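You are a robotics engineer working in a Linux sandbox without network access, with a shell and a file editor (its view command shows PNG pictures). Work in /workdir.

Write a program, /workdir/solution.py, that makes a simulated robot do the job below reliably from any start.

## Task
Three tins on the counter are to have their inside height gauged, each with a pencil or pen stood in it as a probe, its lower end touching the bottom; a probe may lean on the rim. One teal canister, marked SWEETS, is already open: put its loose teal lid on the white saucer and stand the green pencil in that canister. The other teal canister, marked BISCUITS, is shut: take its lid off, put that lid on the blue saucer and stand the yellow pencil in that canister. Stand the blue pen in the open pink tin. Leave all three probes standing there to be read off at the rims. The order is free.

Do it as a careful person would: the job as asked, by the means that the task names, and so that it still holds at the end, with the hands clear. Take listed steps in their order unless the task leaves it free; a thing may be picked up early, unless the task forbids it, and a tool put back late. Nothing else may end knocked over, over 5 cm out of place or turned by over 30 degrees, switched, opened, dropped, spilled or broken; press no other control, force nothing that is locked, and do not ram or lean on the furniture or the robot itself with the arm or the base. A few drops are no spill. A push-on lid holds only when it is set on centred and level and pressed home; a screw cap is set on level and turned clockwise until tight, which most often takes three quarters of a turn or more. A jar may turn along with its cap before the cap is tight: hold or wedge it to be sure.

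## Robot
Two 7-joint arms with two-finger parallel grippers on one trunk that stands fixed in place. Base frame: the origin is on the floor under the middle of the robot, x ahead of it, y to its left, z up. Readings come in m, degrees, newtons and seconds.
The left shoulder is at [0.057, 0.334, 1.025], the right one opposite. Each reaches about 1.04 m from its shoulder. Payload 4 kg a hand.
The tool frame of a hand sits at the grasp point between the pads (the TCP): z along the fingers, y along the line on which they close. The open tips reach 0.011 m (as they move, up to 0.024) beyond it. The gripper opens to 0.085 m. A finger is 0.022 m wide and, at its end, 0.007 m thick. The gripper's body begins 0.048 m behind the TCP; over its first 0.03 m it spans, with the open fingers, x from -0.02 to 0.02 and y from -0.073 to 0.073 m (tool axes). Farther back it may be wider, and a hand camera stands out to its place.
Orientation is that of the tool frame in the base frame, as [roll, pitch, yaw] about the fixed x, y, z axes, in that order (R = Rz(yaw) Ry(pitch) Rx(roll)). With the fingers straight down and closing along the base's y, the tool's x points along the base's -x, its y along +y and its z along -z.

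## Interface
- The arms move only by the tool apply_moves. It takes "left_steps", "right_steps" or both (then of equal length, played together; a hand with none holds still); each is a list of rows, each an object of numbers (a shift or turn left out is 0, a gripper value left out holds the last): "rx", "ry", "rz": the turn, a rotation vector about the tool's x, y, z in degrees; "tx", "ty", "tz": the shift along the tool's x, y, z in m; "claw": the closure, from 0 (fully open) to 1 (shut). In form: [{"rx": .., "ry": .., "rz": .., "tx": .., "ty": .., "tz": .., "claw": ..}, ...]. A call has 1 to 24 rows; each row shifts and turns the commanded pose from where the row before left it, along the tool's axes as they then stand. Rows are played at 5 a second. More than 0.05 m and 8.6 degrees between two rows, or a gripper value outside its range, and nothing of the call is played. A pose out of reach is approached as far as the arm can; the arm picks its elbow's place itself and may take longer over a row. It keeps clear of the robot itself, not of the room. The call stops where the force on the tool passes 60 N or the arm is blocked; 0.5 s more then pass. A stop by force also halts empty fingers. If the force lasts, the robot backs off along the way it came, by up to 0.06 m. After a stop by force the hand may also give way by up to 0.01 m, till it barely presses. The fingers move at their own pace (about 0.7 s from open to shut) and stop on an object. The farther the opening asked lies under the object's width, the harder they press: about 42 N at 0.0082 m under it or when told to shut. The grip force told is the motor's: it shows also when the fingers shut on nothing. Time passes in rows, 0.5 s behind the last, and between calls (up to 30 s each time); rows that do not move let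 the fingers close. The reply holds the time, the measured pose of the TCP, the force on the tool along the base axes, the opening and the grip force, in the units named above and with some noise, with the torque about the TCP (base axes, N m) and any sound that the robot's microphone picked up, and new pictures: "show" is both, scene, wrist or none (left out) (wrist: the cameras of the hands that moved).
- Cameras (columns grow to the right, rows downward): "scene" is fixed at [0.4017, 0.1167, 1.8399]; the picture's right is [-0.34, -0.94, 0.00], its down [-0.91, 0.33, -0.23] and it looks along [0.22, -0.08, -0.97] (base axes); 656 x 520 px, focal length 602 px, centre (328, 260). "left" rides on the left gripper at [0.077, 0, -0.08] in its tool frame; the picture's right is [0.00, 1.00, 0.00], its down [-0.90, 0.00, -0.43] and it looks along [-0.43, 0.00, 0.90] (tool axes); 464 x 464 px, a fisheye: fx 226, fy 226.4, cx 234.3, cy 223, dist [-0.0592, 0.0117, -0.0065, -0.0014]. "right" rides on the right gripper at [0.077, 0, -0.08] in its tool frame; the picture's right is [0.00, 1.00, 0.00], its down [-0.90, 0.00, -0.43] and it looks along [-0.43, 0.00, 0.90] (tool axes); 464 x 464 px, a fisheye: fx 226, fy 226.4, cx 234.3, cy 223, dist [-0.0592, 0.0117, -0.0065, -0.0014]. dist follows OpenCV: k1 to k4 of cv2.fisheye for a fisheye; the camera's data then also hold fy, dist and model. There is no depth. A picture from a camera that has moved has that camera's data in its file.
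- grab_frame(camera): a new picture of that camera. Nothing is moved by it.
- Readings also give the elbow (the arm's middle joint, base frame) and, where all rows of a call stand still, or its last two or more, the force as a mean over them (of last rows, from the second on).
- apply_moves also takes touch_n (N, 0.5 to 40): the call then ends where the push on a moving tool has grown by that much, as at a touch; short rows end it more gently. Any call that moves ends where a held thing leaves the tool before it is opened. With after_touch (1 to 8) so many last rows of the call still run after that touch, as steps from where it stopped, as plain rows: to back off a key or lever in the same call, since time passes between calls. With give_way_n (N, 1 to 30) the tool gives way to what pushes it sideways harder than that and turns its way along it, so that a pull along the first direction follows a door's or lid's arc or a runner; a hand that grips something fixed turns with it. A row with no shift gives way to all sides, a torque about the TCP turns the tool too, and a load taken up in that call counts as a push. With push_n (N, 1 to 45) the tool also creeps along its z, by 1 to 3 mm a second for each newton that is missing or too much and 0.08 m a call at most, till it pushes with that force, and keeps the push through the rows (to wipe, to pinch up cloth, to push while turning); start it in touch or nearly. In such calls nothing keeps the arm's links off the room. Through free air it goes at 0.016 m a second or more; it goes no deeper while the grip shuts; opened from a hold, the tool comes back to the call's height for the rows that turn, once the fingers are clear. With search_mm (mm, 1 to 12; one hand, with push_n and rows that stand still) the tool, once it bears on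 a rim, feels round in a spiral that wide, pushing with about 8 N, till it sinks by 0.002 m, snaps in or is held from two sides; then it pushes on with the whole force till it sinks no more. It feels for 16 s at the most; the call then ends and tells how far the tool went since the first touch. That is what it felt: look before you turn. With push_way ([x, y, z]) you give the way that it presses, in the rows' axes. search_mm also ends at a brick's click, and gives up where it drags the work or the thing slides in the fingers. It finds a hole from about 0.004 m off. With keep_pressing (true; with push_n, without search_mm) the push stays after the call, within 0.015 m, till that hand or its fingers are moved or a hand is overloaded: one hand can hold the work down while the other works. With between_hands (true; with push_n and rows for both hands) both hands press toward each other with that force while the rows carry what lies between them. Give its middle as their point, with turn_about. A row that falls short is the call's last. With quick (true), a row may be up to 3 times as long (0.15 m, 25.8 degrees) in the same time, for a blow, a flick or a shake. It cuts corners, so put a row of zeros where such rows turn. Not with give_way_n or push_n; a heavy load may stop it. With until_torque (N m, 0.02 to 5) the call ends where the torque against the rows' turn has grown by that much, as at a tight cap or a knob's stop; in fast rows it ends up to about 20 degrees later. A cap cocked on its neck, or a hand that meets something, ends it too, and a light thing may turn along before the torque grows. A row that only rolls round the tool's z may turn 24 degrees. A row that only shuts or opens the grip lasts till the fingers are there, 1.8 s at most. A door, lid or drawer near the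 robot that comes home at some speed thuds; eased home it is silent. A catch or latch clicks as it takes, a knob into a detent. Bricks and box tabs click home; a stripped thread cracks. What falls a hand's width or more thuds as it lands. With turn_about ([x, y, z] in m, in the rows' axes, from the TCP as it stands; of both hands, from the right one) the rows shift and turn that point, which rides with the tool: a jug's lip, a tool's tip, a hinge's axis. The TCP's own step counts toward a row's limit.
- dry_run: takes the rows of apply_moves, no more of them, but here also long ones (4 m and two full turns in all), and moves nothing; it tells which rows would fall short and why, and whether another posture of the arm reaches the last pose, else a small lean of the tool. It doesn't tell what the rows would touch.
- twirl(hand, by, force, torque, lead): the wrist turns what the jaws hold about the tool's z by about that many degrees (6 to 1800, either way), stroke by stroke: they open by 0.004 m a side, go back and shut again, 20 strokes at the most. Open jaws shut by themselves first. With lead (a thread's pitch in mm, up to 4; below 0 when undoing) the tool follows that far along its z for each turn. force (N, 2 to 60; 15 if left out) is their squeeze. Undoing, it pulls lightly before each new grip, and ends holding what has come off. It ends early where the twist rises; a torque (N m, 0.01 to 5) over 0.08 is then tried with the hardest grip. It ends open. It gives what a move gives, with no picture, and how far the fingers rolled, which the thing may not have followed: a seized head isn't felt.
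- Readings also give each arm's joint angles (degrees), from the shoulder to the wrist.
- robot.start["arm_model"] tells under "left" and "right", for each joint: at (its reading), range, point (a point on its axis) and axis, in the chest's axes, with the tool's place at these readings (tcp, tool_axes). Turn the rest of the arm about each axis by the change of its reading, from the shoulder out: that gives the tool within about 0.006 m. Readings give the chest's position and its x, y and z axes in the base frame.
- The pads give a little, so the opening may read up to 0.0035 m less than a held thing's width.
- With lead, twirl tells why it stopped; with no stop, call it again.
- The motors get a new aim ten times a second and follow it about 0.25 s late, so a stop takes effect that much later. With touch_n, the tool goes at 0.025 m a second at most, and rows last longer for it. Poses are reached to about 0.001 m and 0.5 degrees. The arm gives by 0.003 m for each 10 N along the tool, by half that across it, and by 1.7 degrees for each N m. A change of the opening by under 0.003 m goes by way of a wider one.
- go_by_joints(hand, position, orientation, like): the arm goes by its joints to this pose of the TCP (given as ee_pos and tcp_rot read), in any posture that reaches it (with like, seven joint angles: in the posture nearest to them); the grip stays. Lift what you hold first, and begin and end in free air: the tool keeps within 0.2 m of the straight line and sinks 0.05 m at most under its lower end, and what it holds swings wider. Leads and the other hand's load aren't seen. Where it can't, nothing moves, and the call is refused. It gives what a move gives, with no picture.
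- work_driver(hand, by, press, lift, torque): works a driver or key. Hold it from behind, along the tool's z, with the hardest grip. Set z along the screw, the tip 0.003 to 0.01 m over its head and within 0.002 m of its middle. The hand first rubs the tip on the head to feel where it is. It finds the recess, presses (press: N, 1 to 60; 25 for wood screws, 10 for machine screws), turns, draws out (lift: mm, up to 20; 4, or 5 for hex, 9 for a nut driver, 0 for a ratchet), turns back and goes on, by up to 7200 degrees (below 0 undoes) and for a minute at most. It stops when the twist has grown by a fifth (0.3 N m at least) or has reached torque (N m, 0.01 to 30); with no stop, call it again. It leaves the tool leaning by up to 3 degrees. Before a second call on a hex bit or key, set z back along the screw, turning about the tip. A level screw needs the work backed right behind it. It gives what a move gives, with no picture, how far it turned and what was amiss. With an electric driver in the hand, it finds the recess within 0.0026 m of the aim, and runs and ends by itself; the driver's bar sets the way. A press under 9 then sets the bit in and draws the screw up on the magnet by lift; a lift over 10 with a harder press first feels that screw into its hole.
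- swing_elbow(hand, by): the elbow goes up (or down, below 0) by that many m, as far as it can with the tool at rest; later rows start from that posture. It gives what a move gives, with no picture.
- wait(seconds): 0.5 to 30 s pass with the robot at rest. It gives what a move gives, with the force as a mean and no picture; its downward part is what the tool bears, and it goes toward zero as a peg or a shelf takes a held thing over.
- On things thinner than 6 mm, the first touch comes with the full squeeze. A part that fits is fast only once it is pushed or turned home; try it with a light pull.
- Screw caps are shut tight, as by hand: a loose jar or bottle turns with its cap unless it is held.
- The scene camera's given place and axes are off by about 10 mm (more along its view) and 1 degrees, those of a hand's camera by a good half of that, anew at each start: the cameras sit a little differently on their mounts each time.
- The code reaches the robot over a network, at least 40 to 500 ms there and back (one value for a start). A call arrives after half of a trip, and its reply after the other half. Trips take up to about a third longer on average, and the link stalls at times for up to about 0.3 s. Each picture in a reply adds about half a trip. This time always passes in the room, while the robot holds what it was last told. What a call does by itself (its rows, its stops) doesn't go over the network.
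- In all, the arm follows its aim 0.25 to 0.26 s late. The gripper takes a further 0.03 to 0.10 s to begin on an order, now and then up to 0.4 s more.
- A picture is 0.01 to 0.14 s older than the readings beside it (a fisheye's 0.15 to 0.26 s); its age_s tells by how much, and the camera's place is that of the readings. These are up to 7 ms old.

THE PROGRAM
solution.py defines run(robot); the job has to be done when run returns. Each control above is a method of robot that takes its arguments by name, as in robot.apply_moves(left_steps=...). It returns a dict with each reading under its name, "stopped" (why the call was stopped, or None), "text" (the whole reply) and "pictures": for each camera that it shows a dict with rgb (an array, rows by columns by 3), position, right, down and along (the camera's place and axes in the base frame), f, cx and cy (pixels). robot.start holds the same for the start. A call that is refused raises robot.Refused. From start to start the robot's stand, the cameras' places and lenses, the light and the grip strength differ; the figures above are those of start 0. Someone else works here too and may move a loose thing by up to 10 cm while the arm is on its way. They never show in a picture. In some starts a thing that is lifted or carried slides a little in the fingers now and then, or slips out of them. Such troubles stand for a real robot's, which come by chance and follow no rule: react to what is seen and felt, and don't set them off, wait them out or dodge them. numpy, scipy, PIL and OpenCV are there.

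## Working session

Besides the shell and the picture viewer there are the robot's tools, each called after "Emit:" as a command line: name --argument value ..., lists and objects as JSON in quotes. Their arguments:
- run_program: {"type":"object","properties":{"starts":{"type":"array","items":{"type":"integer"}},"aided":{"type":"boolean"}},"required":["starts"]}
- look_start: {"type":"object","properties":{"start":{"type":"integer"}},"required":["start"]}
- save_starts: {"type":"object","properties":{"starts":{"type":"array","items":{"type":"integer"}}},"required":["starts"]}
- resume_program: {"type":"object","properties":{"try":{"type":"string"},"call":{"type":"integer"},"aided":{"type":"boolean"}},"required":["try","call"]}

Start 0 reads:
t: 0.0
left_ee_pos: [0.475, 0.2642, 1.0584]
left_tcp_rot: [180.0, 0.0, -180.0]
left_force: [0.3, -0.4, -0.3]
left_wrist_torque: [0.0, 0.0, 0.02]
left_width: 0.0851
left_gripper_force: 0.2
left_joint angles: [-35.2, 32.0, -74.1, 84.5, 30.7, 86.3, 141.6]
left_elbow: [0.2313, 0.4623, 1.3854]
right_ee_pos: [0.4228, -0.181, 1.139]
right_tcp_rot: [179.9, 0.1, 180.0]
right_force: [-0.3, 0.3, 0.8]
right_wrist_torque: [0.04, 0.03, -0.01]
right_width: 0.0851
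right_gripper_force: 0.1
right_joint angles: [-9.9, 14.9, -43.7, 76.4, 10.2, 92.6, 147.6]
right_elbow: [0.1636, -0.357, 1.4322]
chest position: [-0.0002, -0.0, 1.0247]
chest axes: [[1.0, -0.0002, 0.0], [0.0002, 1.0, 0.0], [0.0, 0.0, 1.0]]
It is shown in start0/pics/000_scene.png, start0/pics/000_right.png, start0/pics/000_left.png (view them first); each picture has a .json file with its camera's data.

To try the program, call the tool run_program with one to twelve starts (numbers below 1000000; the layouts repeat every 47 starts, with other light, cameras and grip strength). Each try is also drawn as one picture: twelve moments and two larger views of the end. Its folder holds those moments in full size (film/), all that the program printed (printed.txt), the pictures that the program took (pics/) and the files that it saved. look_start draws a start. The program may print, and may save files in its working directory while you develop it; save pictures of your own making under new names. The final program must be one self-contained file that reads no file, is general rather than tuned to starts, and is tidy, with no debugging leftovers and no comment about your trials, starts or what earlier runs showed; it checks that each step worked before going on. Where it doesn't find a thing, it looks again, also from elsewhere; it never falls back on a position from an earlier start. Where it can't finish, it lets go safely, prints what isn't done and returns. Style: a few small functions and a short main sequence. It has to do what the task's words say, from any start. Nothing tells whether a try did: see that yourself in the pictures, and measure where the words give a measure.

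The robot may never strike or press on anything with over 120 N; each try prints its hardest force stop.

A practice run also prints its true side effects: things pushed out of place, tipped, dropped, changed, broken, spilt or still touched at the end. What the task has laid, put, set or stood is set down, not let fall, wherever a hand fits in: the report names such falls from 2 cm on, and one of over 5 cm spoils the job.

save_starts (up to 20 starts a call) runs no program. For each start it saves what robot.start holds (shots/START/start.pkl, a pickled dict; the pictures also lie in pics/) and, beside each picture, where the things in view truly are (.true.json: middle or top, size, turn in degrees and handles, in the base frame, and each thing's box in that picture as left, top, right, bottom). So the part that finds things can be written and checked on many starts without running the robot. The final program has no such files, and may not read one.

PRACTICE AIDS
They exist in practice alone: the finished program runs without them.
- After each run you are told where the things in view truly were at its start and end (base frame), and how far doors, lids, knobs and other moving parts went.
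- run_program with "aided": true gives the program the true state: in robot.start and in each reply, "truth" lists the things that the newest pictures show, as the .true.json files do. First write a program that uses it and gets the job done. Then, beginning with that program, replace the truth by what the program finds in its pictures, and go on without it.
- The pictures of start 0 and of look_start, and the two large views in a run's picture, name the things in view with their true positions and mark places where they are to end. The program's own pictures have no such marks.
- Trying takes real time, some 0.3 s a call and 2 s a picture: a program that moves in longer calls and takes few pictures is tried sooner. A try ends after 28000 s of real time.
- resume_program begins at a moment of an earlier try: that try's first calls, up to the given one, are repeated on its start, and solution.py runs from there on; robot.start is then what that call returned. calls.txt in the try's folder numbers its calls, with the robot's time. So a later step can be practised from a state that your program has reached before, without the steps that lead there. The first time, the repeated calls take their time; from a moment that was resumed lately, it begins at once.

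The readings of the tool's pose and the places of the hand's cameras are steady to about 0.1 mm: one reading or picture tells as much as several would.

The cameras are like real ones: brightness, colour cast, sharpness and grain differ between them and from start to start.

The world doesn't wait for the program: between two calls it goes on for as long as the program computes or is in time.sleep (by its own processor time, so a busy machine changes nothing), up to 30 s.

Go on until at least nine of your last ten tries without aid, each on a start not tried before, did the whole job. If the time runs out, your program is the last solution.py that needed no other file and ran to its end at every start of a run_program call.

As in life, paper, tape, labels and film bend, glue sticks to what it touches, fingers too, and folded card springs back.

```bash
cd /workdir; ls -laR . | head -50; cat start0/pics/*.json; nproc; python3 -V; python3 -c "import cv2, scipy, numpy; print(cv2.__version__, scipy.__version__, numpy.__version__)"
```

```text
.:
total 16
drwxr-xr-x  4 agent agent 4096 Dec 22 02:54 .
drwxr-xr-x 22 root  root  4096 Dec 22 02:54 ..
drwxr-xr-x  2 agent agent 4096 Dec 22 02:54 pics
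drwxr-xr-x  3 agent agent 4096 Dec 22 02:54 start0

./pics:
total 8
drwxr-xr-x 2 agent agent 4096 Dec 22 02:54 .
drwxr-xr-x 4 agent agent 4096 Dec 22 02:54 ..

./start0:
total 12
drwxr-xr-x 3 agent agent 4096 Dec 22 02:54 .
drwxr-xr-x 4 agent agent 4096 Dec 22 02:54 ..
drwxr-xr-x 2 agent agent 4096 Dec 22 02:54 pics

./start0/pics:
total 1020
drwxr-xr-x 2 agent agent   4096 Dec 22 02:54 .
drwxr-xr-x 3 agent agent   4096 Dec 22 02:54 ..
-rw-r--r-- 1 agent agent    274 Jan  1  1970 000_left.json
-rw-r--r-- 1 agent agent 269896 Jan  1  1970 000_left.png
-rw-r--r-- 1 agent agent    273 Jan  1  1970 000_right.json
-rw-r--r-- 1 agent agent 262463 Jan  1  1970 000_right.png
-rw-r--r-- 1 agent agent    199 Jan  1  1970 000_scene.json
-rw-r--r-- 1 agent agent 487144 Jan  1  1970 000_scene.png
{"position": [0.3982, 0.2637, 1.1387], "right": [-0.0004, 1.0, 0.0013], "down": [0.9023, -0.0002, 0.4311], "along": [0.4311, 0.0014, -0.9023], "f": 226.0, "cx": 234.3, "cy": 223.0, "fy": 226.4, "dist": [-0.0592, 0.0117, -0.0065, -0.0014], "model": "fisheye", "age_s": 0.217}{"position": [0.3464, -0.1815, 1.2187], "right": [0.0001, 1.0, 0.0022], "down": [0.9021, -0.001, 0.4316], "along": [0.4316, 0.0019, -0.9021], "f": 226.0, "cx": 234.3, "cy": 223.0, "fy": 226.4, "dist": [-0.0592, 0.0117, -0.0065, -0.0014], "model": "fisheye", "age_s": 0.217}{"position": [0.4017, 0.1167, 1.8399], "right": [-0.3427, -0.9394, 0.0], "down": [-0.9139, 0.3334, -0.2315], "along": [0.2174, -0.0793, -0.9728], "f": 602.3, "cx": 328.0, "cy": 260.0, "age_s": 0.077}2
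Python 3.13.15
4.12.0 1.16.1 2.3.5
```

View /workdir/start0/pics/000_scene.png

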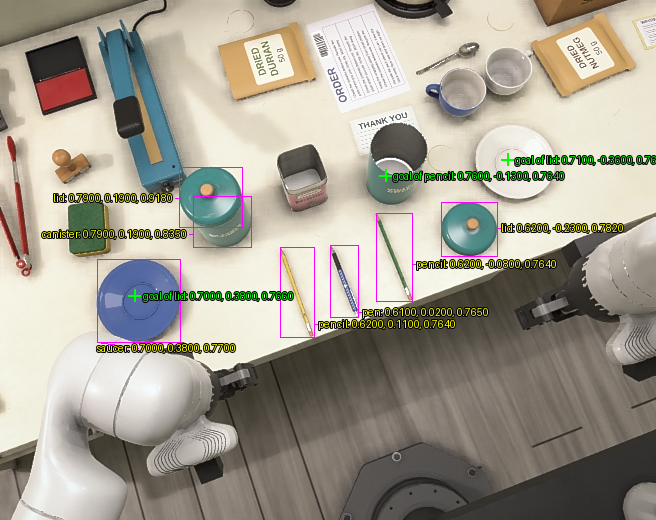

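View /workdir/start0/pics/000_right.png

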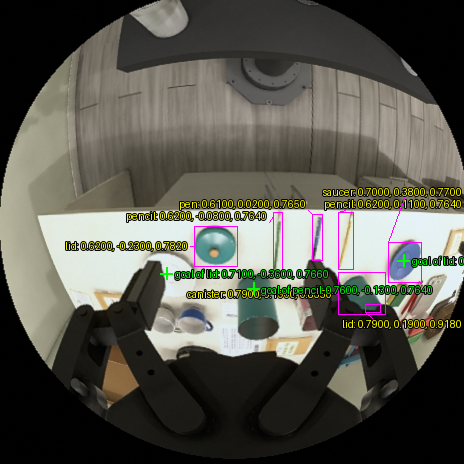

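View /workdir/start0/pics/000_left.png

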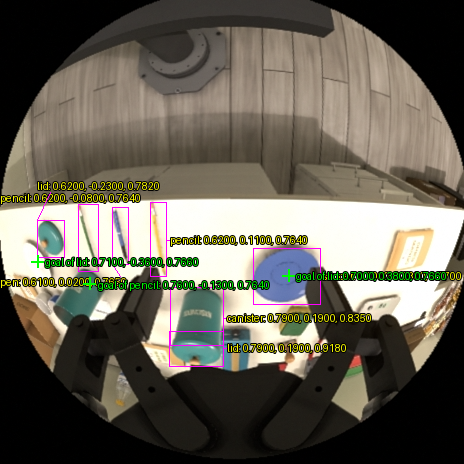

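Emit:
save_starts --starts '[0,1,2,3,4,5,6,7,8,9,10,11,12,13,14,15,16,17,18,19]'

```text
shots/0: start.pkl, pics/000_scene.true.json, pics/000_right.true.json, pics/000_left.true.json
shots/1: start.pkl, pics/000_scene.true.json, pics/000_right.true.json, pics/000_left.true.json
shots/2: start.pkl, pics/000_scene.true.json, pics/000_right.true.json, pics/000_left.true.json
shots/3: start.pkl, pics/000_scene.true.json, pics/000_right.true.json, pics/000_left.true.json
shots/4: start.pkl, pics/000_scene.true.json, pics/000_right.true.json, pics/000_left.true.json
shots/5: start.pkl, pics/000_scene.true.json, pics/000_right.true.json, pics/000_left.true.json
shots/6: start.pkl, pics/000_scene.true.json, pics/000_right.true.json, pics/000_left.true.json
shots/7: start.pkl, pics/000_scene.true.json, pics/000_right.true.json, pics/000_left.true.json
shots/8: start.pkl, pics/000_scene.true.json, pics/000_right.true.json, pics/000_left.true.json
shots/9: start.pkl, pics/000_scene.true.json, pics/000_right.true.json, pics/000_left.true.json
shots/10: start.pkl, pics/000_scene.true.json, pics/000_right.true.json, pics/000_left.true.json
shots/11: start.pkl, pics/000_scene.true.json, pics/000_right.true.json, pics/000_left.true.json
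shots/12: start.pkl, pics/000_scene.true.json, pics/000_right.true.json, pics/000_left.true.json
shots/13: start.pkl, pics/000_scene.true.json, pics/000_right.true.json, pics/000_left.true.json
shots/14: start.pkl, pics/000_scene.true.json, pics/000_right.true.json, pics/000_left.true.json
shots/15: start.pkl, pics/000_scene.true.json, pics/000_right.true.json, pics/000_left.true.json
shots/16: start.pkl, pics/000_scene.true.json, pics/000_right.true.json, pics/000_left.true.json
shots/17: start.pkl, pics/000_scene.true.json, pics/000_right.true.json, pics/000_left.true.json
shots/18: start.pkl, pics/000_scene.true.json, pics/000_right.true.json, pics/000_left.true.json
shots/19: start.pkl, pics/000_scene.true.json, pics/000_right.true.json, pics/000_left.true.json
```

```bash
cd /workdir; ls -R shots/0; cat shots/0/pics/000_scene.true.json; echo; cat shots/0/pics/000_right.true.json; python3 -c "
import pickle
d=pickle.load(open('shots/0/start.pkl','rb'))
for k,v in d.items():
    if k=='pictures':
        for c,p in v.items(): print(c,{a:(b if a!='rgb' else b.shape) for a,b in p.items()})
    else: print(k,repr(v))
"
```

```text
shots/0:
pics
start.pkl

shots/0/pics:
000_left.json
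000_left.png
000_left.true.json
000_right.json
000_right.png
000_right.true.json
000_scene.json
000_scene.png
000_scene.true.json
{"time_s": 0.0, "things": [{"name": "canister", "centre": [0.79, 0.19, 0.835], "size": [0.096, 0.096, 0.15], "yaw": -90.0, "tilt": 0, "foot_top_z": [0.76, 0.91], "box": [193, 196, 251, 247]}, {"name": "pencil", "centre": [0.62, 0.11, 0.764], "size": [0.172, 0.008, 0.008], "yaw": 0.0, "tilt": 0, "foot_top_z": [0.76, 0.768], "box": [280, 247, 314, 337]}, {"name": "pencil", "centre": [0.62, -0.08, 0.764], "size": [0.172, 0.008, 0.008], "yaw": 0.0, "tilt": 0, "foot_top_z": [0.76, 0.768], "box": [376, 213, 412, 301]}, {"name": "jar", "top": [0.76, -0.13, 0.764], "size": [0.068, 0.068], "yaw": -90.0}, {"name": "pen", "centre": [0.61, 0.02, 0.765], "size": [0.142, 0.012, 0.01], "yaw": 0.0, "tilt": 0, "foot_top_z": [0.76, 0.77], "box": [330, 245, 358, 317]}, {"name": "lid", "centre": [0.62, -0.23, 0.782], "size": [0.101, 0.101, 0.044], "yaw": -90.0, "tilt": 0, "foot_top_z": [0.76, 0.804], "handles": [[0.62, -0.23, 0.799]], "box": [441, 202, 497, 256]}, {"name": "saucer", "top": [0.71, -0.36, 0.766], "size": [0.07, 0.07], "yaw": -90.0}, {"name": "lid", "centre": [0.79, 0.19, 0.918], "size": [0.101, 0.101, 0.044], "yaw": -90.0, "tilt": 0, "foot_top_z": [0.896, 0.94], "handles": [[0.79, 0.19, 0.935]], "box": [179, 167, 242, 227]}, {"name": "saucer", "top": [0.7, 0.38, 0.766], "size": [0.07, 0.07], "yaw": -90.0}, {"name": "saucer", "centre": [0.7, 0.38, 0.77], "size": [0.15, 0.148, 0.02], "yaw": -90.0, "tilt": 0, "foot_top_z": [0.76, 0.78], "box": [97, 259, 180, 342]}]}
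{"time_s": 0.0, "things": [{"name": "canister", "centre": [0.79, 0.19, 0.835], "size": [0.096, 0.096, 0.15], "yaw": -90.0, "tilt": 0, "foot_top_z": [0.76, 0.91], "box": [338, 272, 385, 314]}, {"name": "pencil", "centre": [0.62, 0.11, 0.764], "size": [0.172, 0.008, 0.008], "yaw": 0.0, "tilt": 0, "foot_top_z": [0.76, 0.768], "box": [338, 212, 353, 269]}, {"name": "pencil", "centre": [0.62, -0.08, 0.764], "size": [0.172, 0.008, 0.008], "yaw": 0.0, "tilt": 0, "foot_top_z": [0.76, 0.768], "box": [273, 212, 282, 273]}, {"name": "jar", "top": [0.76, -0.13, 0.764], "size": [0.068, 0.068], "yaw": -90.0}, {"name": "pen", "centre": [0.61, 0.02, 0.765], "size": [0.142, 0.012, 0.01], "yaw": 0.0, "tilt": 0, "foot_top_z": [0.76, 0.77], "box": [312, 214, 322, 260]}, {"name": "lid", "centre": [0.62, -0.23, 0.782], "size": [0.101, 0.101, 0.044], "yaw": -90.0, "tilt": 0, "foot_top_z": [0.76, 0.804], "handles": [[0.62, -0.23, 0.799]], "box": [194, 226, 237, 266]}, {"name": "saucer", "top": [0.71, -0.36, 0.766], "size": [0.07, 0.07], "yaw": -90.0}, {"name": "lid", "centre": [0.79, 0.19, 0.918], "size": [0.101, 0.101, 0.044], "yaw": -90.0, "tilt": 0, "foot_top_z": [0.896, 0.94], "handles": [[0.79, 0.19, 0.935]], "box": [365, 304, 380, 312]}, {"name": "saucer", "top": [0.7, 0.38, 0.766], "size": [0.07, 0.07], "yaw": -90.0}, {"name": "saucer", "centre": [0.7, 0.38, 0.77], "size": [0.15, 0.148, 0.02], "yaw": -90.0, "tilt": 0, "foot_top_z": [0.76, 0.78], "box": [388, 242, 421, 282]}]}stopped None
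text 't: 0.0\nleft_ee_pos: [0.475, 0.2642, 1.0584]\nleft_tcp_rot: [180.0, 0.0, -180.0]\nleft_force: [0.3, -0.4, -0.3]\nleft_wrist_torque: [0.0, 0.0, 0.02]\nleft_width: 0.0851\nleft_gripper_force: 0.2\nleft_joint angles: [-35.2, 32.0, -74.1, 84.5, 30.7, 86.3, 141.6]\nleft_elbow: [0.2313, 0.4623, 1.3854]\nright_ee_pos: [0.4228, -0.181, 1.139]\nright_tcp_rot: [179.9, 0.1, 180.0]\nright_force: [-0.3, 0.3, 0.8]\nright_wrist_torque: [0.04, 0.03, -0.01]\nright_width: 0.0851\nright_gripper_force: 0.1\nright_joint angles: [-9.9, 14.9, -43.7, 76.4, 10.2, 92.6, 147.6]\nright_elbow: [0.1636, -0.357, 1.4322]\nchest position: [-0.0002, -0.0, 1.0247]\nchest axes: [[1.0, -0.0002, 0.0], [0.0002, 1.0, 0.0], [0.0, 0.0, 1.0]]'
t 0.0
left_ee_pos [0.475, 0.2642, 1.0584]
left_tcp_rot [180.0, 0.0, -180.0]
left_force [0.3, -0.4, -0.3]
left_wrist_torque [0.0, 0.0, 0.02]
left_width 0.0851
left_gripper_force 0.2
left_joint angles [-35.2, 32.0, -74.1, 84.5, 30.7, 86.3, 141.6]
left_elbow [0.2313, 0.4623, 1.3854]
right_ee_pos [0.4228, -0.181, 1.139]
right_tcp_rot [179.9, 0.1, 180.0]
right_force [-0.3, 0.3, 0.8]
right_wrist_torque [0.04, 0.03, -0.01]
right_width 0.0851
right_gripper_force 0.1
right_joint angles [-9.9, 14.9, -43.7, 76.4, 10.2, 92.6, 147.6]
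right_elbow [0.1636, -0.357, 1.4322]
chest position [-0.0002, -0.0, 1.0247]
chest axes [[1.0, -0.0002, 0.0], [0.0002, 1.0, 0.0], [0.0, 0.0, 1.0]]
scene {'position': array([0.4017, 0.1167, 1.8399]), 'right': array([-0.3427, -0.9394,  0.    ]), 'down': array([-0.9139,  0.3334, -0.2315]), 'along': array([ 0.2174, -0.0793, -0.9728]), 'f': 602.3, 'cx': 328.0, 'cy': 260.0, 'age_s': 0.077, 'rgb': (520, 656, 3)}
right {'position': array([ 0.3464, -0.1815,  1.2187]), 'right': array([1.0e-04, 1.0e+00, 2.2e-03]), 'down': array([ 0.9021, -0.001 ,  0.4316]), 'along': array([ 0.4316,  0.0019, -0.9021]), 'f': 226.0, 'cx': 234.3, 'cy': 223.0, 'fy': 226.4, 'dist': array([-0.0592,  0.0117, -0.0065, -0.0014]), 'model': 'fisheye', 'age_s': 0.217, 'rgb': (464, 464, 3)}
left {'position': array([0.3982, 0.2637, 1.1387]), 'right': array([-4.0e-04,  1.0e+00,  1.3e-03]), 'down': array([ 9.023e-01, -2.000e-04,  4.311e-01]), 'along': array([ 0.4311,  0.0014, -0.9023]), 'f': 226.0, 'cx': 234.3, 'cy': 223.0, 'fy': 226.4, 'dist': array([-0.0592,  0.0117, -0.0065, -0.0014]), 'model': 'fisheye', 'age_s': 0.217, 'rgb': (464, 464, 3)}
arm_model {'left': {'at': [-35.2, 32.0, -74.06, 84.51, 30.72, 86.32, 141.63], 'range': [[-175.0, 175.0], [-126.0, 126.0], [-175.0, 175.0], [2.0, 145.0], [-175.0, 175.0], [-117.0, 117.0], [-175.0, 175.0]], 'point': [[0.06, 0.33, -0.1284], [0.0569, 0.3344, 0.0], [0.1443, 0.4039, 0.1784], [0.2322, 0.4637, 0.3601], [0.3921, 0.3302, 0.35], [0.4749, 0.2644, 0.3433], [0.4748, 0.2643, 0.1758]], 'axis': [[0.0, 0.0, -1.0], [-0.5764, 0.8172, 0.0], [0.4331, 0.3054, 0.848], [0.5081, 0.6944, -0.5096], [0.7825, -0.6193, -0.0638], [0.6206, 0.7841, 0.0004], [0.0006, 0.0, -1.0]], 'slides': [False, False, False, False, False, False, False], 'tcp': [0.4749, 0.2643, 0.0338], 'tool_axes': [[-1.0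, -0.0001, -0.0006], [-0.0001, 1.0, 0.0], [0.0006, 0.0, -1.0]]}, 'right': {'at': [-9.88, 14.86, -43.7, 76.39, 10.2, 92.63, 147.61], 'range': [[-175.0, 175.0], [-126.0, 126.0], [-175.0, 175.0], [2.0, 145.0], [-175.0, 175.0], [-117.0, 117.0], [-175.0, 175.0]], 'point': [[0.06, -0.33, -0.1284], [0.0591, -0.3353, 0.0], [0.1111, -0.3508, 0.2033], [0.1609, -0.3548, 0.4078], [0.3333, -0.2381, 0.4188], [0.4226, -0.1813, 0.4238], [0.4227, -0.181, 0.2563]], 'axis': [[0.0, 0.0, 1.0], [0.1716, 0.9852, 0.0], [-0.2526, 0.044, -0.9666], [-0.5339, 0.8268, 0.1772], [-0.8437, -0.5347, -0.0472], [-0.5353, 0.8447, 0.0003], [-0.001, -0.0009, 1.0]], 'slides': [False, False, False, False, False, False, False], 'tcp': [0.4228, -0.1809, 0.1143], 'tool_axes': [[-1.0, 0.0005, -0.001], [0.0005, 1.0, 0.0009], [0.001, 0.0009, -1.0]]}}
```

Emit:
save_starts --starts '[20,21,22,23,24,25,26,27,28,29,30,31,32,33,34,35]'

```text
shots/20: start.pkl, pics/000_scene.true.json, pics/000_right.true.json, pics/000_left.true.json
shots/21: start.pkl, pics/000_scene.true.json, pics/000_right.true.json, pics/000_left.true.json
shots/22: start.pkl, pics/000_scene.true.json, pics/000_right.true.json, pics/000_left.true.json
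shots/23: start.pkl, pics/000_scene.true.json, pics/000_right.true.json, pics/000_left.true.json
shots/24: start.pkl, pics/000_scene.true.json, pics/000_right.true.json, pics/000_left.true.json
shots/25: start.pkl, pics/000_scene.true.json, pics/000_right.true.json, pics/000_left.true.json
shots/26: start.pkl, pics/000_scene.true.json, pics/000_right.true.json, pics/000_left.true.json
shots/27: start.pkl, pics/000_scene.true.json, pics/000_right.true.json, pics/000_left.true.json
shots/28: start.pkl, pics/000_scene.true.json, pics/000_right.true.json, pics/000_left.true.json
shots/29: start.pkl, pics/000_scene.true.json, pics/000_right.true.json, pics/000_left.true.json
shots/30: start.pkl, pics/000_scene.true.json, pics/000_right.true.json, pics/000_left.true.json
shots/31: start.pkl, pics/000_scene.true.json, pics/000_right.true.json, pics/000_left.true.json
shots/32: start.pkl, pics/000_scene.true.json, pics/000_right.true.json, pics/000_left.true.json
shots/33: start.pkl, pics/000_scene.true.json, pics/000_right.true.json, pics/000_left.true.json
shots/34: start.pkl, pics/000_scene.true.json, pics/000_right.true.json, pics/000_left.true.json
shots/35: start.pkl, pics/000_scene.true.json, pics/000_right.true.json, pics/000_left.true.json
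```

```bash
cd /workdir; mkdir -p dev; cat > dev/mont.py <<'E'
import sys, cv2, numpy as np
def mont(files,out,cols,scale=1.0,labels=None):
    ims=[cv2.imread(f) if isinstance(f,str) else f for f in files]
    ims=[cv2.resize(i,None,fx=scale,fy=scale,interpolation=cv2.INTER_AREA if scale<1 else cv2.INTER_CUBIC) for i in ims]
    h=max(i.shape[0] for i in ims); w=max(i.shape[1] for i in ims)
    rows=(len(ims)+cols-1)//cols
    M=np.zeros((rows*h,cols*w,3),np.uint8)
    for k,i in enumerate(ims):
        i=i.copy()
        if labels: cv2.putText(i,str(labels[k]),(4,16),0,0.55,(0,0,255),2)
        M[k//cols*h:k//cols*h+i.shape[0],k%cols*w:k%cols*w+i.shape[1]]=i
    cv2.imwrite(out,M)
if __name__=='__main__':
    import os
    mont(sys.argv[4:],sys.argv[1],int(sys.argv[2]),float(sys.argv[3]),[os.path.basename(f)[:-4] for f in sys.argv[4:]])
E
python3 - <<'E'
import sys; sys.path.insert(0,'dev')
from mont import mont
for k in range(0,18,6):
    mont([f'shots/{i}/pics/000_scene.png' for i in range(k,k+6)],f'dev/m{k}.png',3,1.0,list(range(k,k+6)))
import json,pickle
for i in range(20):
    d=json.load(open(f'shots/{i}/pics/000_scene.true.json'))
    s=pickle.load(open(f'shots/{i}/start.pkl','rb'))
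    print(i, s['left_ee_pos'], s['right_ee_pos'], s['pictures']['scene']['position'], s['chest position'])
    for t in d['things']:
        print('   ',t['name'],t.get('centre',t.get('top')),t['size'],t['yaw'],t.get('foot_top_z'))
E
```

```text
0 [0.475, 0.2642, 1.0584] [0.4228, -0.181, 1.139] [0.4017 0.1167 1.8399] [-0.0002, -0.0, 1.0247]
    canister [0.79, 0.19, 0.835] [0.096, 0.096, 0.15] -90.0 [0.76, 0.91]
    pencil [0.62, 0.11, 0.764] [0.172, 0.008, 0.008] 0.0 [0.76, 0.768]
    pencil [0.62, -0.08, 0.764] [0.172, 0.008, 0.008] 0.0 [0.76, 0.768]
    jar [0.76, -0.13, 0.764] [0.068, 0.068] -90.0 None
    pen [0.61, 0.02, 0.765] [0.142, 0.012, 0.01] 0.0 [0.76, 0.77]
    lid [0.62, -0.23, 0.782] [0.101, 0.101, 0.044] -90.0 [0.76, 0.804]
    saucer [0.71, -0.36, 0.766] [0.07, 0.07] -90.0 None
    lid [0.79, 0.19, 0.918] [0.101, 0.101, 0.044] -90.0 [0.896, 0.94]
    saucer [0.7, 0.38, 0.766] [0.07, 0.07] -90.0 None
    saucer [0.7, 0.38, 0.77] [0.15, 0.148, 0.02] -90.0 [0.76, 0.78]
1 [0.4874, 0.3643, 1.0495] [0.4382, -0.1394, 1.1423] [ 0.4983 -0.1102  1.8509] [-0.0001, 0.0001, 1.0249]
    canister [0.74, 0.24, 0.835] [0.096, 0.096, 0.15] -90.0 [0.76, 0.91]
    pencil [0.57, 0.16, 0.764] [0.172, 0.008, 0.008] 0.0 [0.76, 0.768]
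    pencil [0.57, -0.03, 0.764] [0.172, 0.008, 0.008] 0.0 [0.76, 0.768]
    jar [0.71, -0.08, 0.764] [0.068, 0.068] -90.0 None
    pen [0.56, 0.07, 0.765] [0.142, 0.012, 0.01] 0.0 [0.76, 0.77]
    tea [0.75, 0.08, 0.764] [0.051, 0.051] -90.0 None
    lid [0.57, -0.18, 0.782] [0.101, 0.101, 0.044] -90.0 [0.76, 0.804]
    saucer [0.66, -0.31, 0.766] [0.07, 0.07] -90.0 None
    lid [0.74, 0.24, 0.918] [0.101, 0.101, 0.044] -90.0 [0.896, 0.94]
    saucer [0.65, 0.43, 0.766] [0.07, 0.07] -90.0 None
    saucer [0.65, 0.43, 0.77] [0.15, 0.148, 0.02] -90.0 [0.76, 0.78]
    canister [0.71, -0.08, 0.835] [0.096, 0.096, 0.15] -90.0 [0.76, 0.91]Traceback (most recent call last):
  File "<stdin>", line 11, in <module>
KeyError: 'size'
```

```bash
cd /workdir; python3 - <<'E'
import json,pickle
for i in range(36):
    d=json.load(open(f'shots/{i}/pics/000_scene.true.json'))
    s=pickle.load(open(f'shots/{i}/start.pkl','rb'))
    print(i, s['left_ee_pos'], s['right_ee_pos'], s['pictures']['scene']['position'], s['chest position'])
    if i<6:
      for t in d['things']:
        print('   ',{k:v for k,v in t.items() if k!='box'})
E
```

```text
0 [0.475, 0.2642, 1.0584] [0.4228, -0.181, 1.139] [0.4017 0.1167 1.8399] [-0.0002, -0.0, 1.0247]
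    {'name': 'canister', 'centre': [0.79, 0.19, 0.835], 'size': [0.096, 0.096, 0.15], 'yaw': -90.0, 'tilt': 0, 'foot_top_z': [0.76, 0.91]}
    {'name': 'pencil', 'centre': [0.62, 0.11, 0.764], 'size': [0.172, 0.008, 0.008], 'yaw': 0.0, 'tilt': 0, 'foot_top_z': [0.76, 0.768]}
    {'name': 'pencil', 'centre': [0.62, -0.08, 0.764], 'size': [0.172, 0.008, 0.008], 'yaw': 0.0, 'tilt': 0, 'foot_top_z': [0.76, 0.768]}
    {'name': 'jar', 'top': [0.76, -0.13, 0.764], 'size': [0.068, 0.068], 'yaw': -90.0}
    {'name': 'pen', 'centre': [0.61, 0.02, 0.765], 'size': [0.142, 0.012, 0.01], 'yaw': 0.0, 'tilt': 0, 'foot_top_z': [0.76, 0.77]}
    {'name': 'lid', 'centre': [0.62, -0.23, 0.782], 'size': [0.101, 0.101, 0.044], 'yaw': -90.0, 'tilt': 0, 'foot_top_z': [0.76, 0.804], 'handles': [[0.62, -0.23, 0.799]]}
    {'name': 'saucer', 'top': [0.71, -0.36, 0.766], 'size': [0.07, 0.07], 'yaw': -90.0}
    {'name': 'lid', 'centre': [0.79, 0.19, 0.918], 'size': [0.101, 0.101, 0.044], 'yaw': -90.0, 'tilt': 0, 'foot_top_z': [0.896, 0.94], 'handles': [[0.79, 0.19, 0.935]]}
    {'name': 'saucer', 'top': [0.7, 0.38, 0.766], 'size': [0.07, 0.07], 'yaw': -90.0}
    {'name': 'saucer', 'centre': [0.7, 0.38, 0.77], 'size': [0.15, 0.148, 0.02], 'yaw': -90.0, 'tilt': 0, 'foot_top_z': [0.76, 0.78]}
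1 [0.4874, 0.3643, 1.0495] [0.4382, -0.1394, 1.1423] [ 0.4983 -0.1102  1.8509] [-0.0001, 0.0001, 1.0249]
    {'name': 'canister', 'centre': [0.74, 0.24, 0.835], 'size': [0.096, 0.096, 0.15], 'yaw': -90.0, 'tilt': 0, 'foot_top_z': [0.76, 0.91]}
    {'name': 'pencil', 'centre': [0.57, 0.16, 0.764], 'size': [0.172, 0.008, 0.008], 'yaw': 0.0, 'tilt': 0, 'foot_top_z': [0.76, 0.768]}
    {'name': 'pencil', 'centre': [0.57, -0.03, 0.764], 'size': [0.172, 0.008, 0.008], 'yaw': 0.0, 'tilt': 0, 'foot_top_z': [0.76, 0.768]}
    {'name': 'jar', 'top': [0.71, -0.08, 0.764], 'size': [0.068, 0.068], 'yaw': -90.0}
    {'name': 'pen', 'centre': [0.56, 0.07, 0.765], 'size': [0.142, 0.012, 0.01], 'yaw': 0.0, 'tilt': 0, 'foot_top_z': [0.76, 0.77]}
    {'name': 'tea', 'top': [0.75, 0.08, 0.764], 'size': [0.051, 0.051], 'yaw': -90.0}
    {'name': 'lid', 'centre': [0.57, -0.18, 0.782], 'size': [0.101, 0.101, 0.044], 'yaw': -90.0, 'tilt': 0, 'foot_top_z': [0.76, 0.804], 'handles': [[0.57, -0.18, 0.799]]}
    {'name': 'saucer', 'top': [0.66, -0.31, 0.766], 'size': [0.07, 0.07], 'yaw': -90.0}
    {'name': 'lid', 'centre': [0.74, 0.24, 0.918], 'size': [0.101, 0.101, 0.044], 'yaw': -90.0, 'tilt': 0, 'foot_top_z': [0.896, 0.94], 'handles': [[0.74, 0.24, 0.935]]}
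    {'name': 'saucer', 'top': [0.65, 0.43, 0.766], 'size': [0.07, 0.07], 'yaw': -90.0}
    {'name': 'saucer', 'centre': [0.65, 0.43, 0.77], 'size': [0.15, 0.148, 0.02], 'yaw': -90.0, 'tilt': 0, 'foot_top_z': [0.76, 0.78]}
    {'name': 'canister', 'centre': [0.71, -0.08, 0.835], 'size': [0.096, 0.096, 0.15], 'yaw': -90.0, 'tilt': 0, 'foot_top_z': [0.76, 0.91]}
    {'name': 'sealer timer dial', 'centre': [0.831, 0.32, 0.788], 'handles': [[0.829, 0.32, 0.788]], 'moves': 'turns', 'axis': [1.0, 0.0, 0.0], 'pivot': [0.84, 0.32, 0.788], 'now': 0.0, 'shut_open': [0.0, 180.0]}
    {'name': 'sponge', 'centre': [0.81, 0.48, 0.776], 'corners': [[0.86, 0.5, 0.763], [0.772, 0.518, 0.763], [0.76, 0.46, 0.763], [0.848, 0.441, 0.789]], 'top_z': 0.792}
2 [0.3989, 0.2288, 1.1433] [0.4431, -0.1228, 1.0812] [0.5281 0.3732 1.7927] [-0.0, 0.0001, 1.0249]
    {'name': 'canister', 'centre': [0.69, 0.19, 0.835], 'size': [0.096, 0.096, 0.15], 'yaw': -90.0, 'tilt': 0, 'foot_top_z': [0.76, 0.91]}
    {'name': 'pencil', 'centre': [0.52, 0.11, 0.764], 'size': [0.172, 0.008, 0.008], 'yaw': 0.0, 'tilt': 0, 'foot_top_z': [0.76, 0.768]}
    {'name': 'pencil', 'centre': [0.52, -0.08, 0.764], 'size': [0.172, 0.008, 0.008], 'yaw': 0.0, 'tilt': 0, 'foot_top_z': [0.76, 0.768]}
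    {'name': 'pen', 'centre': [0.51, 0.02, 0.765], 'size': [0.142, 0.012, 0.01], 'yaw': 0.0, 'tilt': 0, 'foot_top_z': [0.76, 0.77]}
    {'name': 'lid', 'centre': [0.52, -0.23, 0.782], 'size': [0.101, 0.101, 0.044], 'yaw': -90.0, 'tilt': 0, 'foot_top_z': [0.76, 0.804], 'handles': [[0.52, -0.23, 0.799]]}
    {'name': 'saucer', 'top': [0.61, -0.36, 0.766], 'size': [0.07, 0.07], 'yaw': -90.0}
    {'name': 'lid', 'centre': [0.69, 0.19, 0.918], 'size': [0.101, 0.101, 0.044], 'yaw': -90.0, 'tilt': 0, 'foot_top_z': [0.896, 0.94], 'handles': [[0.69, 0.19, 0.935]]}
    {'name': 'saucer', 'top': [0.6, 0.38, 0.766], 'size': [0.07, 0.07], 'yaw': -90.0}
    {'name': 'canister', 'centre': [0.66, -0.13, 0.835], 'size': [0.096, 0.096, 0.15], 'yaw': -90.0, 'tilt': 0, 'foot_top_z': [0.76, 0.91]}
    {'name': 'tea tin', 'centre': [0.7, 0.03, 0.816], 'size': [0.074, 0.074, 0.113], 'yaw': -90.0, 'tilt': 0, 'foot_top_z': [0.76, 0.873]}
    {'name': 'saucer', 'centre': [0.61, -0.36, 0.77], 'size': [0.15, 0.148, 0.02], 'yaw': -90.0, 'tilt': 0, 'foot_top_z': [0.76, 0.78]}
3 [0.4047, 0.2182, 1.141] [0.4864, -0.2426, 1.0501] [0.5301 0.1564 1.8473] [0.0, -0.0, 1.0248]
    {'name': 'canister', 'centre': [0.74, 0.14, 0.835], 'size': [0.096, 0.096, 0.15], 'yaw': -90.0, 'tilt': 0, 'foot_top_z': [0.76, 0.91]}
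    {'name': 'pencil', 'centre': [0.57, 0.06, 0.764], 'size': [0.172, 0.008, 0.008], 'yaw': 0.0, 'tilt': 0, 'foot_top_z': [0.76, 0.768]}
    {'name': 'jar', 'top': [0.74, 0.14, 0.764], 'size': [0.068, 0.068], 'yaw': -90.0}
    {'name': 'pencil', 'centre': [0.57, -0.13, 0.764], 'size': [0.172, 0.008, 0.008], 'yaw': 0.0, 'tilt': 0, 'foot_top_z': [0.76, 0.768]}
    {'name': 'jar', 'top': [0.71, -0.18, 0.764], 'size': [0.068, 0.068], 'yaw': -90.0}
    {'name': 'pen', 'centre': [0.56, -0.03, 0.765], 'size': [0.142, 0.012, 0.01], 'yaw': 0.0, 'tilt': 0, 'foot_top_z': [0.76, 0.77]}
    {'name': 'tea', 'top': [0.75, -0.02, 0.764], 'size': [0.051, 0.051], 'yaw': -90.0}
    {'name': 'lid', 'centre': [0.57, -0.28, 0.782], 'size': [0.101, 0.101, 0.044], 'yaw': -90.0, 'tilt': 0, 'foot_top_z': [0.76, 0.804], 'handles': [[0.57, -0.28, 0.799]]}
    {'name': 'saucer', 'top': [0.66, -0.41, 0.766], 'size': [0.07, 0.07], 'yaw': -90.0}
    {'name': 'lid', 'centre': [0.74, 0.14, 0.918], 'size': [0.101, 0.101, 0.044], 'yaw': -90.0, 'tilt': 0, 'foot_top_z': [0.896, 0.94], 'handles': [[0.74, 0.14, 0.935]]}
    {'name': 'saucer', 'top': [0.65, 0.33, 0.766], 'size': [0.07, 0.07], 'yaw': -90.0}
    {'name': 'canister', 'centre': [0.71, -0.18, 0.835], 'size': [0.096, 0.096, 0.15], 'yaw': -90.0, 'tilt': 0, 'foot_top_z': [0.76, 0.91]}
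    {'name': 'saucer', 'centre': [0.66, -0.41, 0.77], 'size': [0.15, 0.148, 0.02], 'yaw': -90.0, 'tilt': 0, 'foot_top_z': [0.76, 0.78]}
    {'name': 'tea tin', 'centre': [0.75, -0.02, 0.816], 'size': [0.074, 0.074, 0.113], 'yaw': -90.0, 'tilt': 0, 'foot_top_z': [0.76, 0.873]}
    {'name': 'thank-you card', 'centre': [0.81, -0.21, 0.761], 'size': [0.127, 0.076, 0.002], 'yaw': -95.0, 'tilt': 0, 'foot_top_z': [0.76, 0.762]}
    {'name': 'teacup', 'centre': [0.82, -0.35, 0.791], 'size': [0.112, 0.086, 0.062], 'yaw': 60.0, 'tilt': 0, 'foot_top_z': [0.76, 0.822], 'handles': [[0.846, -0.305, 0.8]]}
4 [0.4533, 0.3, 1.0835] [0.4391, -0.1363, 1.0868] [0.7919 0.052  1.8361] [0.0, 0.0001, 1.0246]
    {'name': 'canister', 'centre': [0.74, 0.19, 0.835], 'size': [0.096, 0.096, 0.15], 'yaw': -90.0, 'tilt': 0, 'foot_top_z': [0.76, 0.91]}
    {'name': 'pencil', 'centre': [0.57, 0.11, 0.764], 'size': [0.172, 0.008, 0.008], 'yaw': 0.0, 'tilt': 0, 'foot_top_z': [0.76, 0.768]}
    {'name': 'pencil', 'centre': [0.57, -0.08, 0.764], 'size': [0.172, 0.008, 0.008], 'yaw': 0.0, 'tilt': 0, 'foot_top_z': [0.76, 0.768]}
    {'name': 'jar', 'top': [0.71, -0.13, 0.764], 'size': [0.068, 0.068], 'yaw': -90.0}
    {'name': 'pen', 'centre': [0.56, 0.02, 0.765], 'size': [0.142, 0.012, 0.01], 'yaw': 0.0, 'tilt': 0, 'foot_top_z': [0.76, 0.77]}
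    {'name': 'tea', 'top': [0.75, 0.03, 0.764], 'size': [0.051, 0.051], 'yaw': -90.0}
    {'name': 'lid', 'centre': [0.57, -0.23, 0.782], 'size': [0.101, 0.101, 0.044], 'yaw': -90.0, 'tilt': 0, 'foot_top_z': [0.76, 0.804], 'handles': [[0.57, -0.23, 0.799]]}
    {'name': 'saucer', 'top': [0.66, -0.36, 0.766], 'size': [0.07, 0.07], 'yaw': -90.0}
    {'name': 'lid', 'centre': [0.74, 0.19, 0.918], 'size': [0.101, 0.101, 0.044], 'yaw': -90.0, 'tilt': 0, 'foot_top_z': [0.896, 0.94], 'handles': [[0.74, 0.19, 0.935]]}
    {'name': 'saucer', 'top': [0.65, 0.38, 0.766], 'size': [0.07, 0.07], 'yaw': -90.0}
    {'name': 'canister', 'centre': [0.71, -0.13, 0.835], 'size': [0.096, 0.096, 0.15], 'yaw': -90.0, 'tilt': 0, 'foot_top_z': [0.76, 0.91]}
    {'name': 'saucer', 'centre': [0.65, 0.38, 0.77], 'size': [0.15, 0.148, 0.02], 'yaw': -90.0, 'tilt': 0, 'foot_top_z': [0.76, 0.78]}
    {'name': 'saucer', 'centre': [0.66, -0.36, 0.77], 'size': [0.15, 0.148, 0.02], 'yaw': -90.0, 'tilt': 0, 'foot_top_z': [0.76, 0.78]}
    {'name': 'tea tin', 'centre': [0.75, 0.03, 0.816], 'size': [0.074, 0.074, 0.113], 'yaw': -90.0, 'tilt': 0, 'foot_top_z': [0.76, 0.873]}
5 [0.49, 0.2356, 1.0491] [0.443, -0.1236, 1.1292] [0.7479 0.0208 1.8575] [0.0001, 0.0, 1.0247]
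    {'name': 'canister', 'centre': [0.79, 0.19, 0.835], 'size': [0.096, 0.096, 0.15], 'yaw': -90.0, 'tilt': 0, 'foot_top_z': [0.76, 0.91]}
    {'name': 'pencil', 'centre': [0.62, 0.11, 0.764], 'size': [0.172, 0.008, 0.008], 'yaw': 0.0, 'tilt': 0, 'foot_top_z': [0.76, 0.768]}
    {'name': 'pencil', 'centre': [0.62, -0.08, 0.764], 'size': [0.172, 0.008, 0.008], 'yaw': 0.0, 'tilt': 0, 'foot_top_z': [0.76, 0.768]}
    {'name': 'jar', 'top': [0.76, -0.13, 0.764], 'size': [0.068, 0.068], 'yaw': -90.0}
    {'name': 'pen', 'centre': [0.61, 0.02, 0.765], 'size': [0.142, 0.012, 0.01], 'yaw': 0.0, 'tilt': 0, 'foot_top_z': [0.76, 0.77]}
    {'name': 'tea', 'top': [0.8, 0.03, 0.764], 'size': [0.051, 0.051], 'yaw': -90.0}
    {'name': 'lid', 'centre': [0.62, -0.23, 0.782], 'size': [0.101, 0.101, 0.044], 'yaw': -90.0, 'tilt': 0, 'foot_top_z': [0.76, 0.804], 'handles': [[0.62, -0.23, 0.799]]}
    {'name': 'saucer', 'top': [0.71, -0.36, 0.766], 'size': [0.07, 0.07], 'yaw': -90.0}
    {'name': 'lid', 'centre': [0.79, 0.19, 0.918], 'size': [0.101, 0.101, 0.044], 'yaw': -90.0, 'tilt': 0, 'foot_top_z': [0.896, 0.94], 'handles': [[0.79, 0.19, 0.935]]}
    {'name': 'saucer', 'top': [0.7, 0.38, 0.766], 'size': [0.07, 0.07], 'yaw': -90.0}
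    {'name': 'saucer', 'centre': [0.7, 0.38, 0.77], 'size': [0.15, 0.148, 0.02], 'yaw': -90.0, 'tilt': 0, 'foot_top_z': [0.76, 0.78]}
    {'name': 'canister', 'centre': [0.76, -0.13, 0.835], 'size': [0.096, 0.096, 0.15], 'yaw': -90.0, 'tilt': 0, 'foot_top_z': [0.76, 0.91]}
    {'name': 'tea tin', 'centre': [0.8, 0.03, 0.816], 'size': [0.074, 0.074, 0.113], 'yaw': -90.0, 'tilt': 0, 'foot_top_z': [0.76, 0.873]}
6 [0.4816, 0.2517, 1.0811] [0.3683, -0.076, 1.1453] [ 0.8207 -0.0667  1.8194] [0.0002, -0.0001, 1.0247]
7 [0.419, 0.1897, 1.1033] [0.4367, -0.1433, 1.1285] [ 0.8067 -0.1257  1.806 ] [-0.0001, -0.0, 1.0248]
8 [0.4126, 0.2028, 1.0972] [0.4159, -0.1961, 1.1384] [ 0.7738 -0.3135  1.7982] [-0.0001, 0.0001, 1.0249]
9 [0.3906, 0.2431, 1.1243] [0.4277, -0.1689, 1.1179] [0.7585 0.1075 1.8402] [-0.0001, 0.0001, 1.025]
10 [0.3916, 0.2409, 1.1584] [0.4304, -0.1623, 1.1469] [0.7687 0.0504 1.853 ] [-0.0001, -0.0, 1.0248]
11 [0.3776, 0.2625, 1.1537] [0.4338, -0.1523, 1.0808] [0.475  0.0463 1.8651] [-0.0001, -0.0001, 1.0248]
12 [0.4938, 0.227, 1.0601] [0.4374, -0.1418, 1.1023] [0.7534 0.1487 1.8227] [0.0001, 0.0002, 1.0249]
13 [0.4017, 0.2234, 1.1184] [0.4346, -0.1506, 1.1199] [0.8765 0.1071 1.7967] [0.0, 0.0, 1.0248]
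14 [0.4103, 0.208, 1.1403] [0.4351, -0.1484, 1.0963] [ 0.7754 -0.2338  2.175 ] [-0.0001, 0.0001, 1.0248]
15 [0.3937, 0.2379, 1.1391] [0.4218, -0.1833, 1.1101] [0.7769 0.0258 1.8522] [-0.0, -0.0002, 1.0247]
16 [0.4468, 0.3099, 1.0671] [0.4446, -0.1168, 1.0609] [ 0.8129 -0.0894  1.8182] [-0.0001, -0.0001, 1.0248]
17 [0.4734, 0.2669, 1.0501] [0.4305, -0.1614, 1.1451] [0.6836 0.0262 1.8508] [-0.0001, -0.0, 1.0249]
18 [0.4051, 0.2174, 1.0995] [0.4082, -0.2122, 1.1164] [ 0.8178 -0.2784  1.7962] [0.0, 0.0001, 1.0247]
19 [0.3984, 0.2296, 1.1211] [0.4425, -0.125, 1.1176] [ 0.6479 -0.3273  1.7987] [0.0, 0.0001, 1.0248]
20 [0.4078, 0.2122, 1.1178] [0.4461, -0.1114, 1.1298] [0.4772 0.3179 1.8059] [0.0001, -0.0, 1.0249]
21 [0.3751, 0.2659, 1.1274] [0.4452, -0.1151, 1.0959] [ 0.8094 -0.0679  1.8227] [-0.0001, -0.0, 1.0248]
22 [0.3904, 0.2432, 1.1256] [0.4428, -0.1227, 1.1323] [ 0.7387 -0.1646  1.8204] [-0.0001, -0.0001, 1.0248]
23 [0.4225, 0.1815, 1.153] [0.5015, -0.2096, 1.0527] [0.5941 0.1239 1.8533] [-0.0002, -0.0001, 1.0247]
24 [0.3953, 0.2359, 1.127] [0.4213, -0.1839, 1.0771] [ 0.4713 -0.0371  1.8641] [0.0, 0.0, 1.0249]
25 [0.4569, 0.294, 1.0554] [0.4456, -0.1128, 1.0804] [ 0.4618 -0.0278  1.8572] [0.0001, 0.0001, 1.0249]
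26 [0.4547, 0.2982, 1.0586] [0.4408, -0.1312, 1.1277] [0.4879 0.0023 1.8645] [0.0, -0.0002, 1.0249]
27 [0.4174, 0.1929, 1.157] [0.4241, -0.1774, 1.1132] [ 0.677  -0.0368  1.851 ] [0.0001, 0.0001, 1.0249]
28 [0.4315, 0.159, 1.0975] [0.4322, -0.1574, 1.0798] [ 0.7571 -0.2875  1.8105] [0.0001, -0.0, 1.0248]
29 [0.3865, 0.2499, 1.1384] [0.4477, -0.1045, 1.1157] [ 0.7198 -0.1386  1.8411] [-0.0001, -0.0, 1.0247]
30 [0.3869, 0.2481, 1.1556] [0.443, -0.1234, 1.0821] [ 0.7101 -0.0299  1.8619] [0.0001, -0.0001, 1.0248]
31 [0.4351, 0.3252, 1.1093] [0.4475, -0.106, 1.0735] [ 0.5564 -0.0272  1.8646] [0.0, -0.0001, 1.0248]
32 [0.4186, 0.1905, 1.1102] [0.449, -0.0992, 1.0767] [ 0.8272 -0.0859  1.8038] [0.0002, -0.0, 1.0249]
33 [0.4829, 0.2491, 1.0694] [0.4261, -0.1726, 1.1522] [0.9102 0.0516 1.7908] [0.0001, 0.0001, 1.0248]
34 [0.4214, 0.1842, 1.0946] [0.4229, -0.1803, 1.1369] [0.6754 0.3239 1.8042] [0.0, -0.0001, 1.0247]
35 [0.3925, 0.2392, 1.1087] [0.4438, -0.12, 1.0517] [ 0.5025 -0.1518  1.8421] [0.0, -0.0, 1.0249]
```

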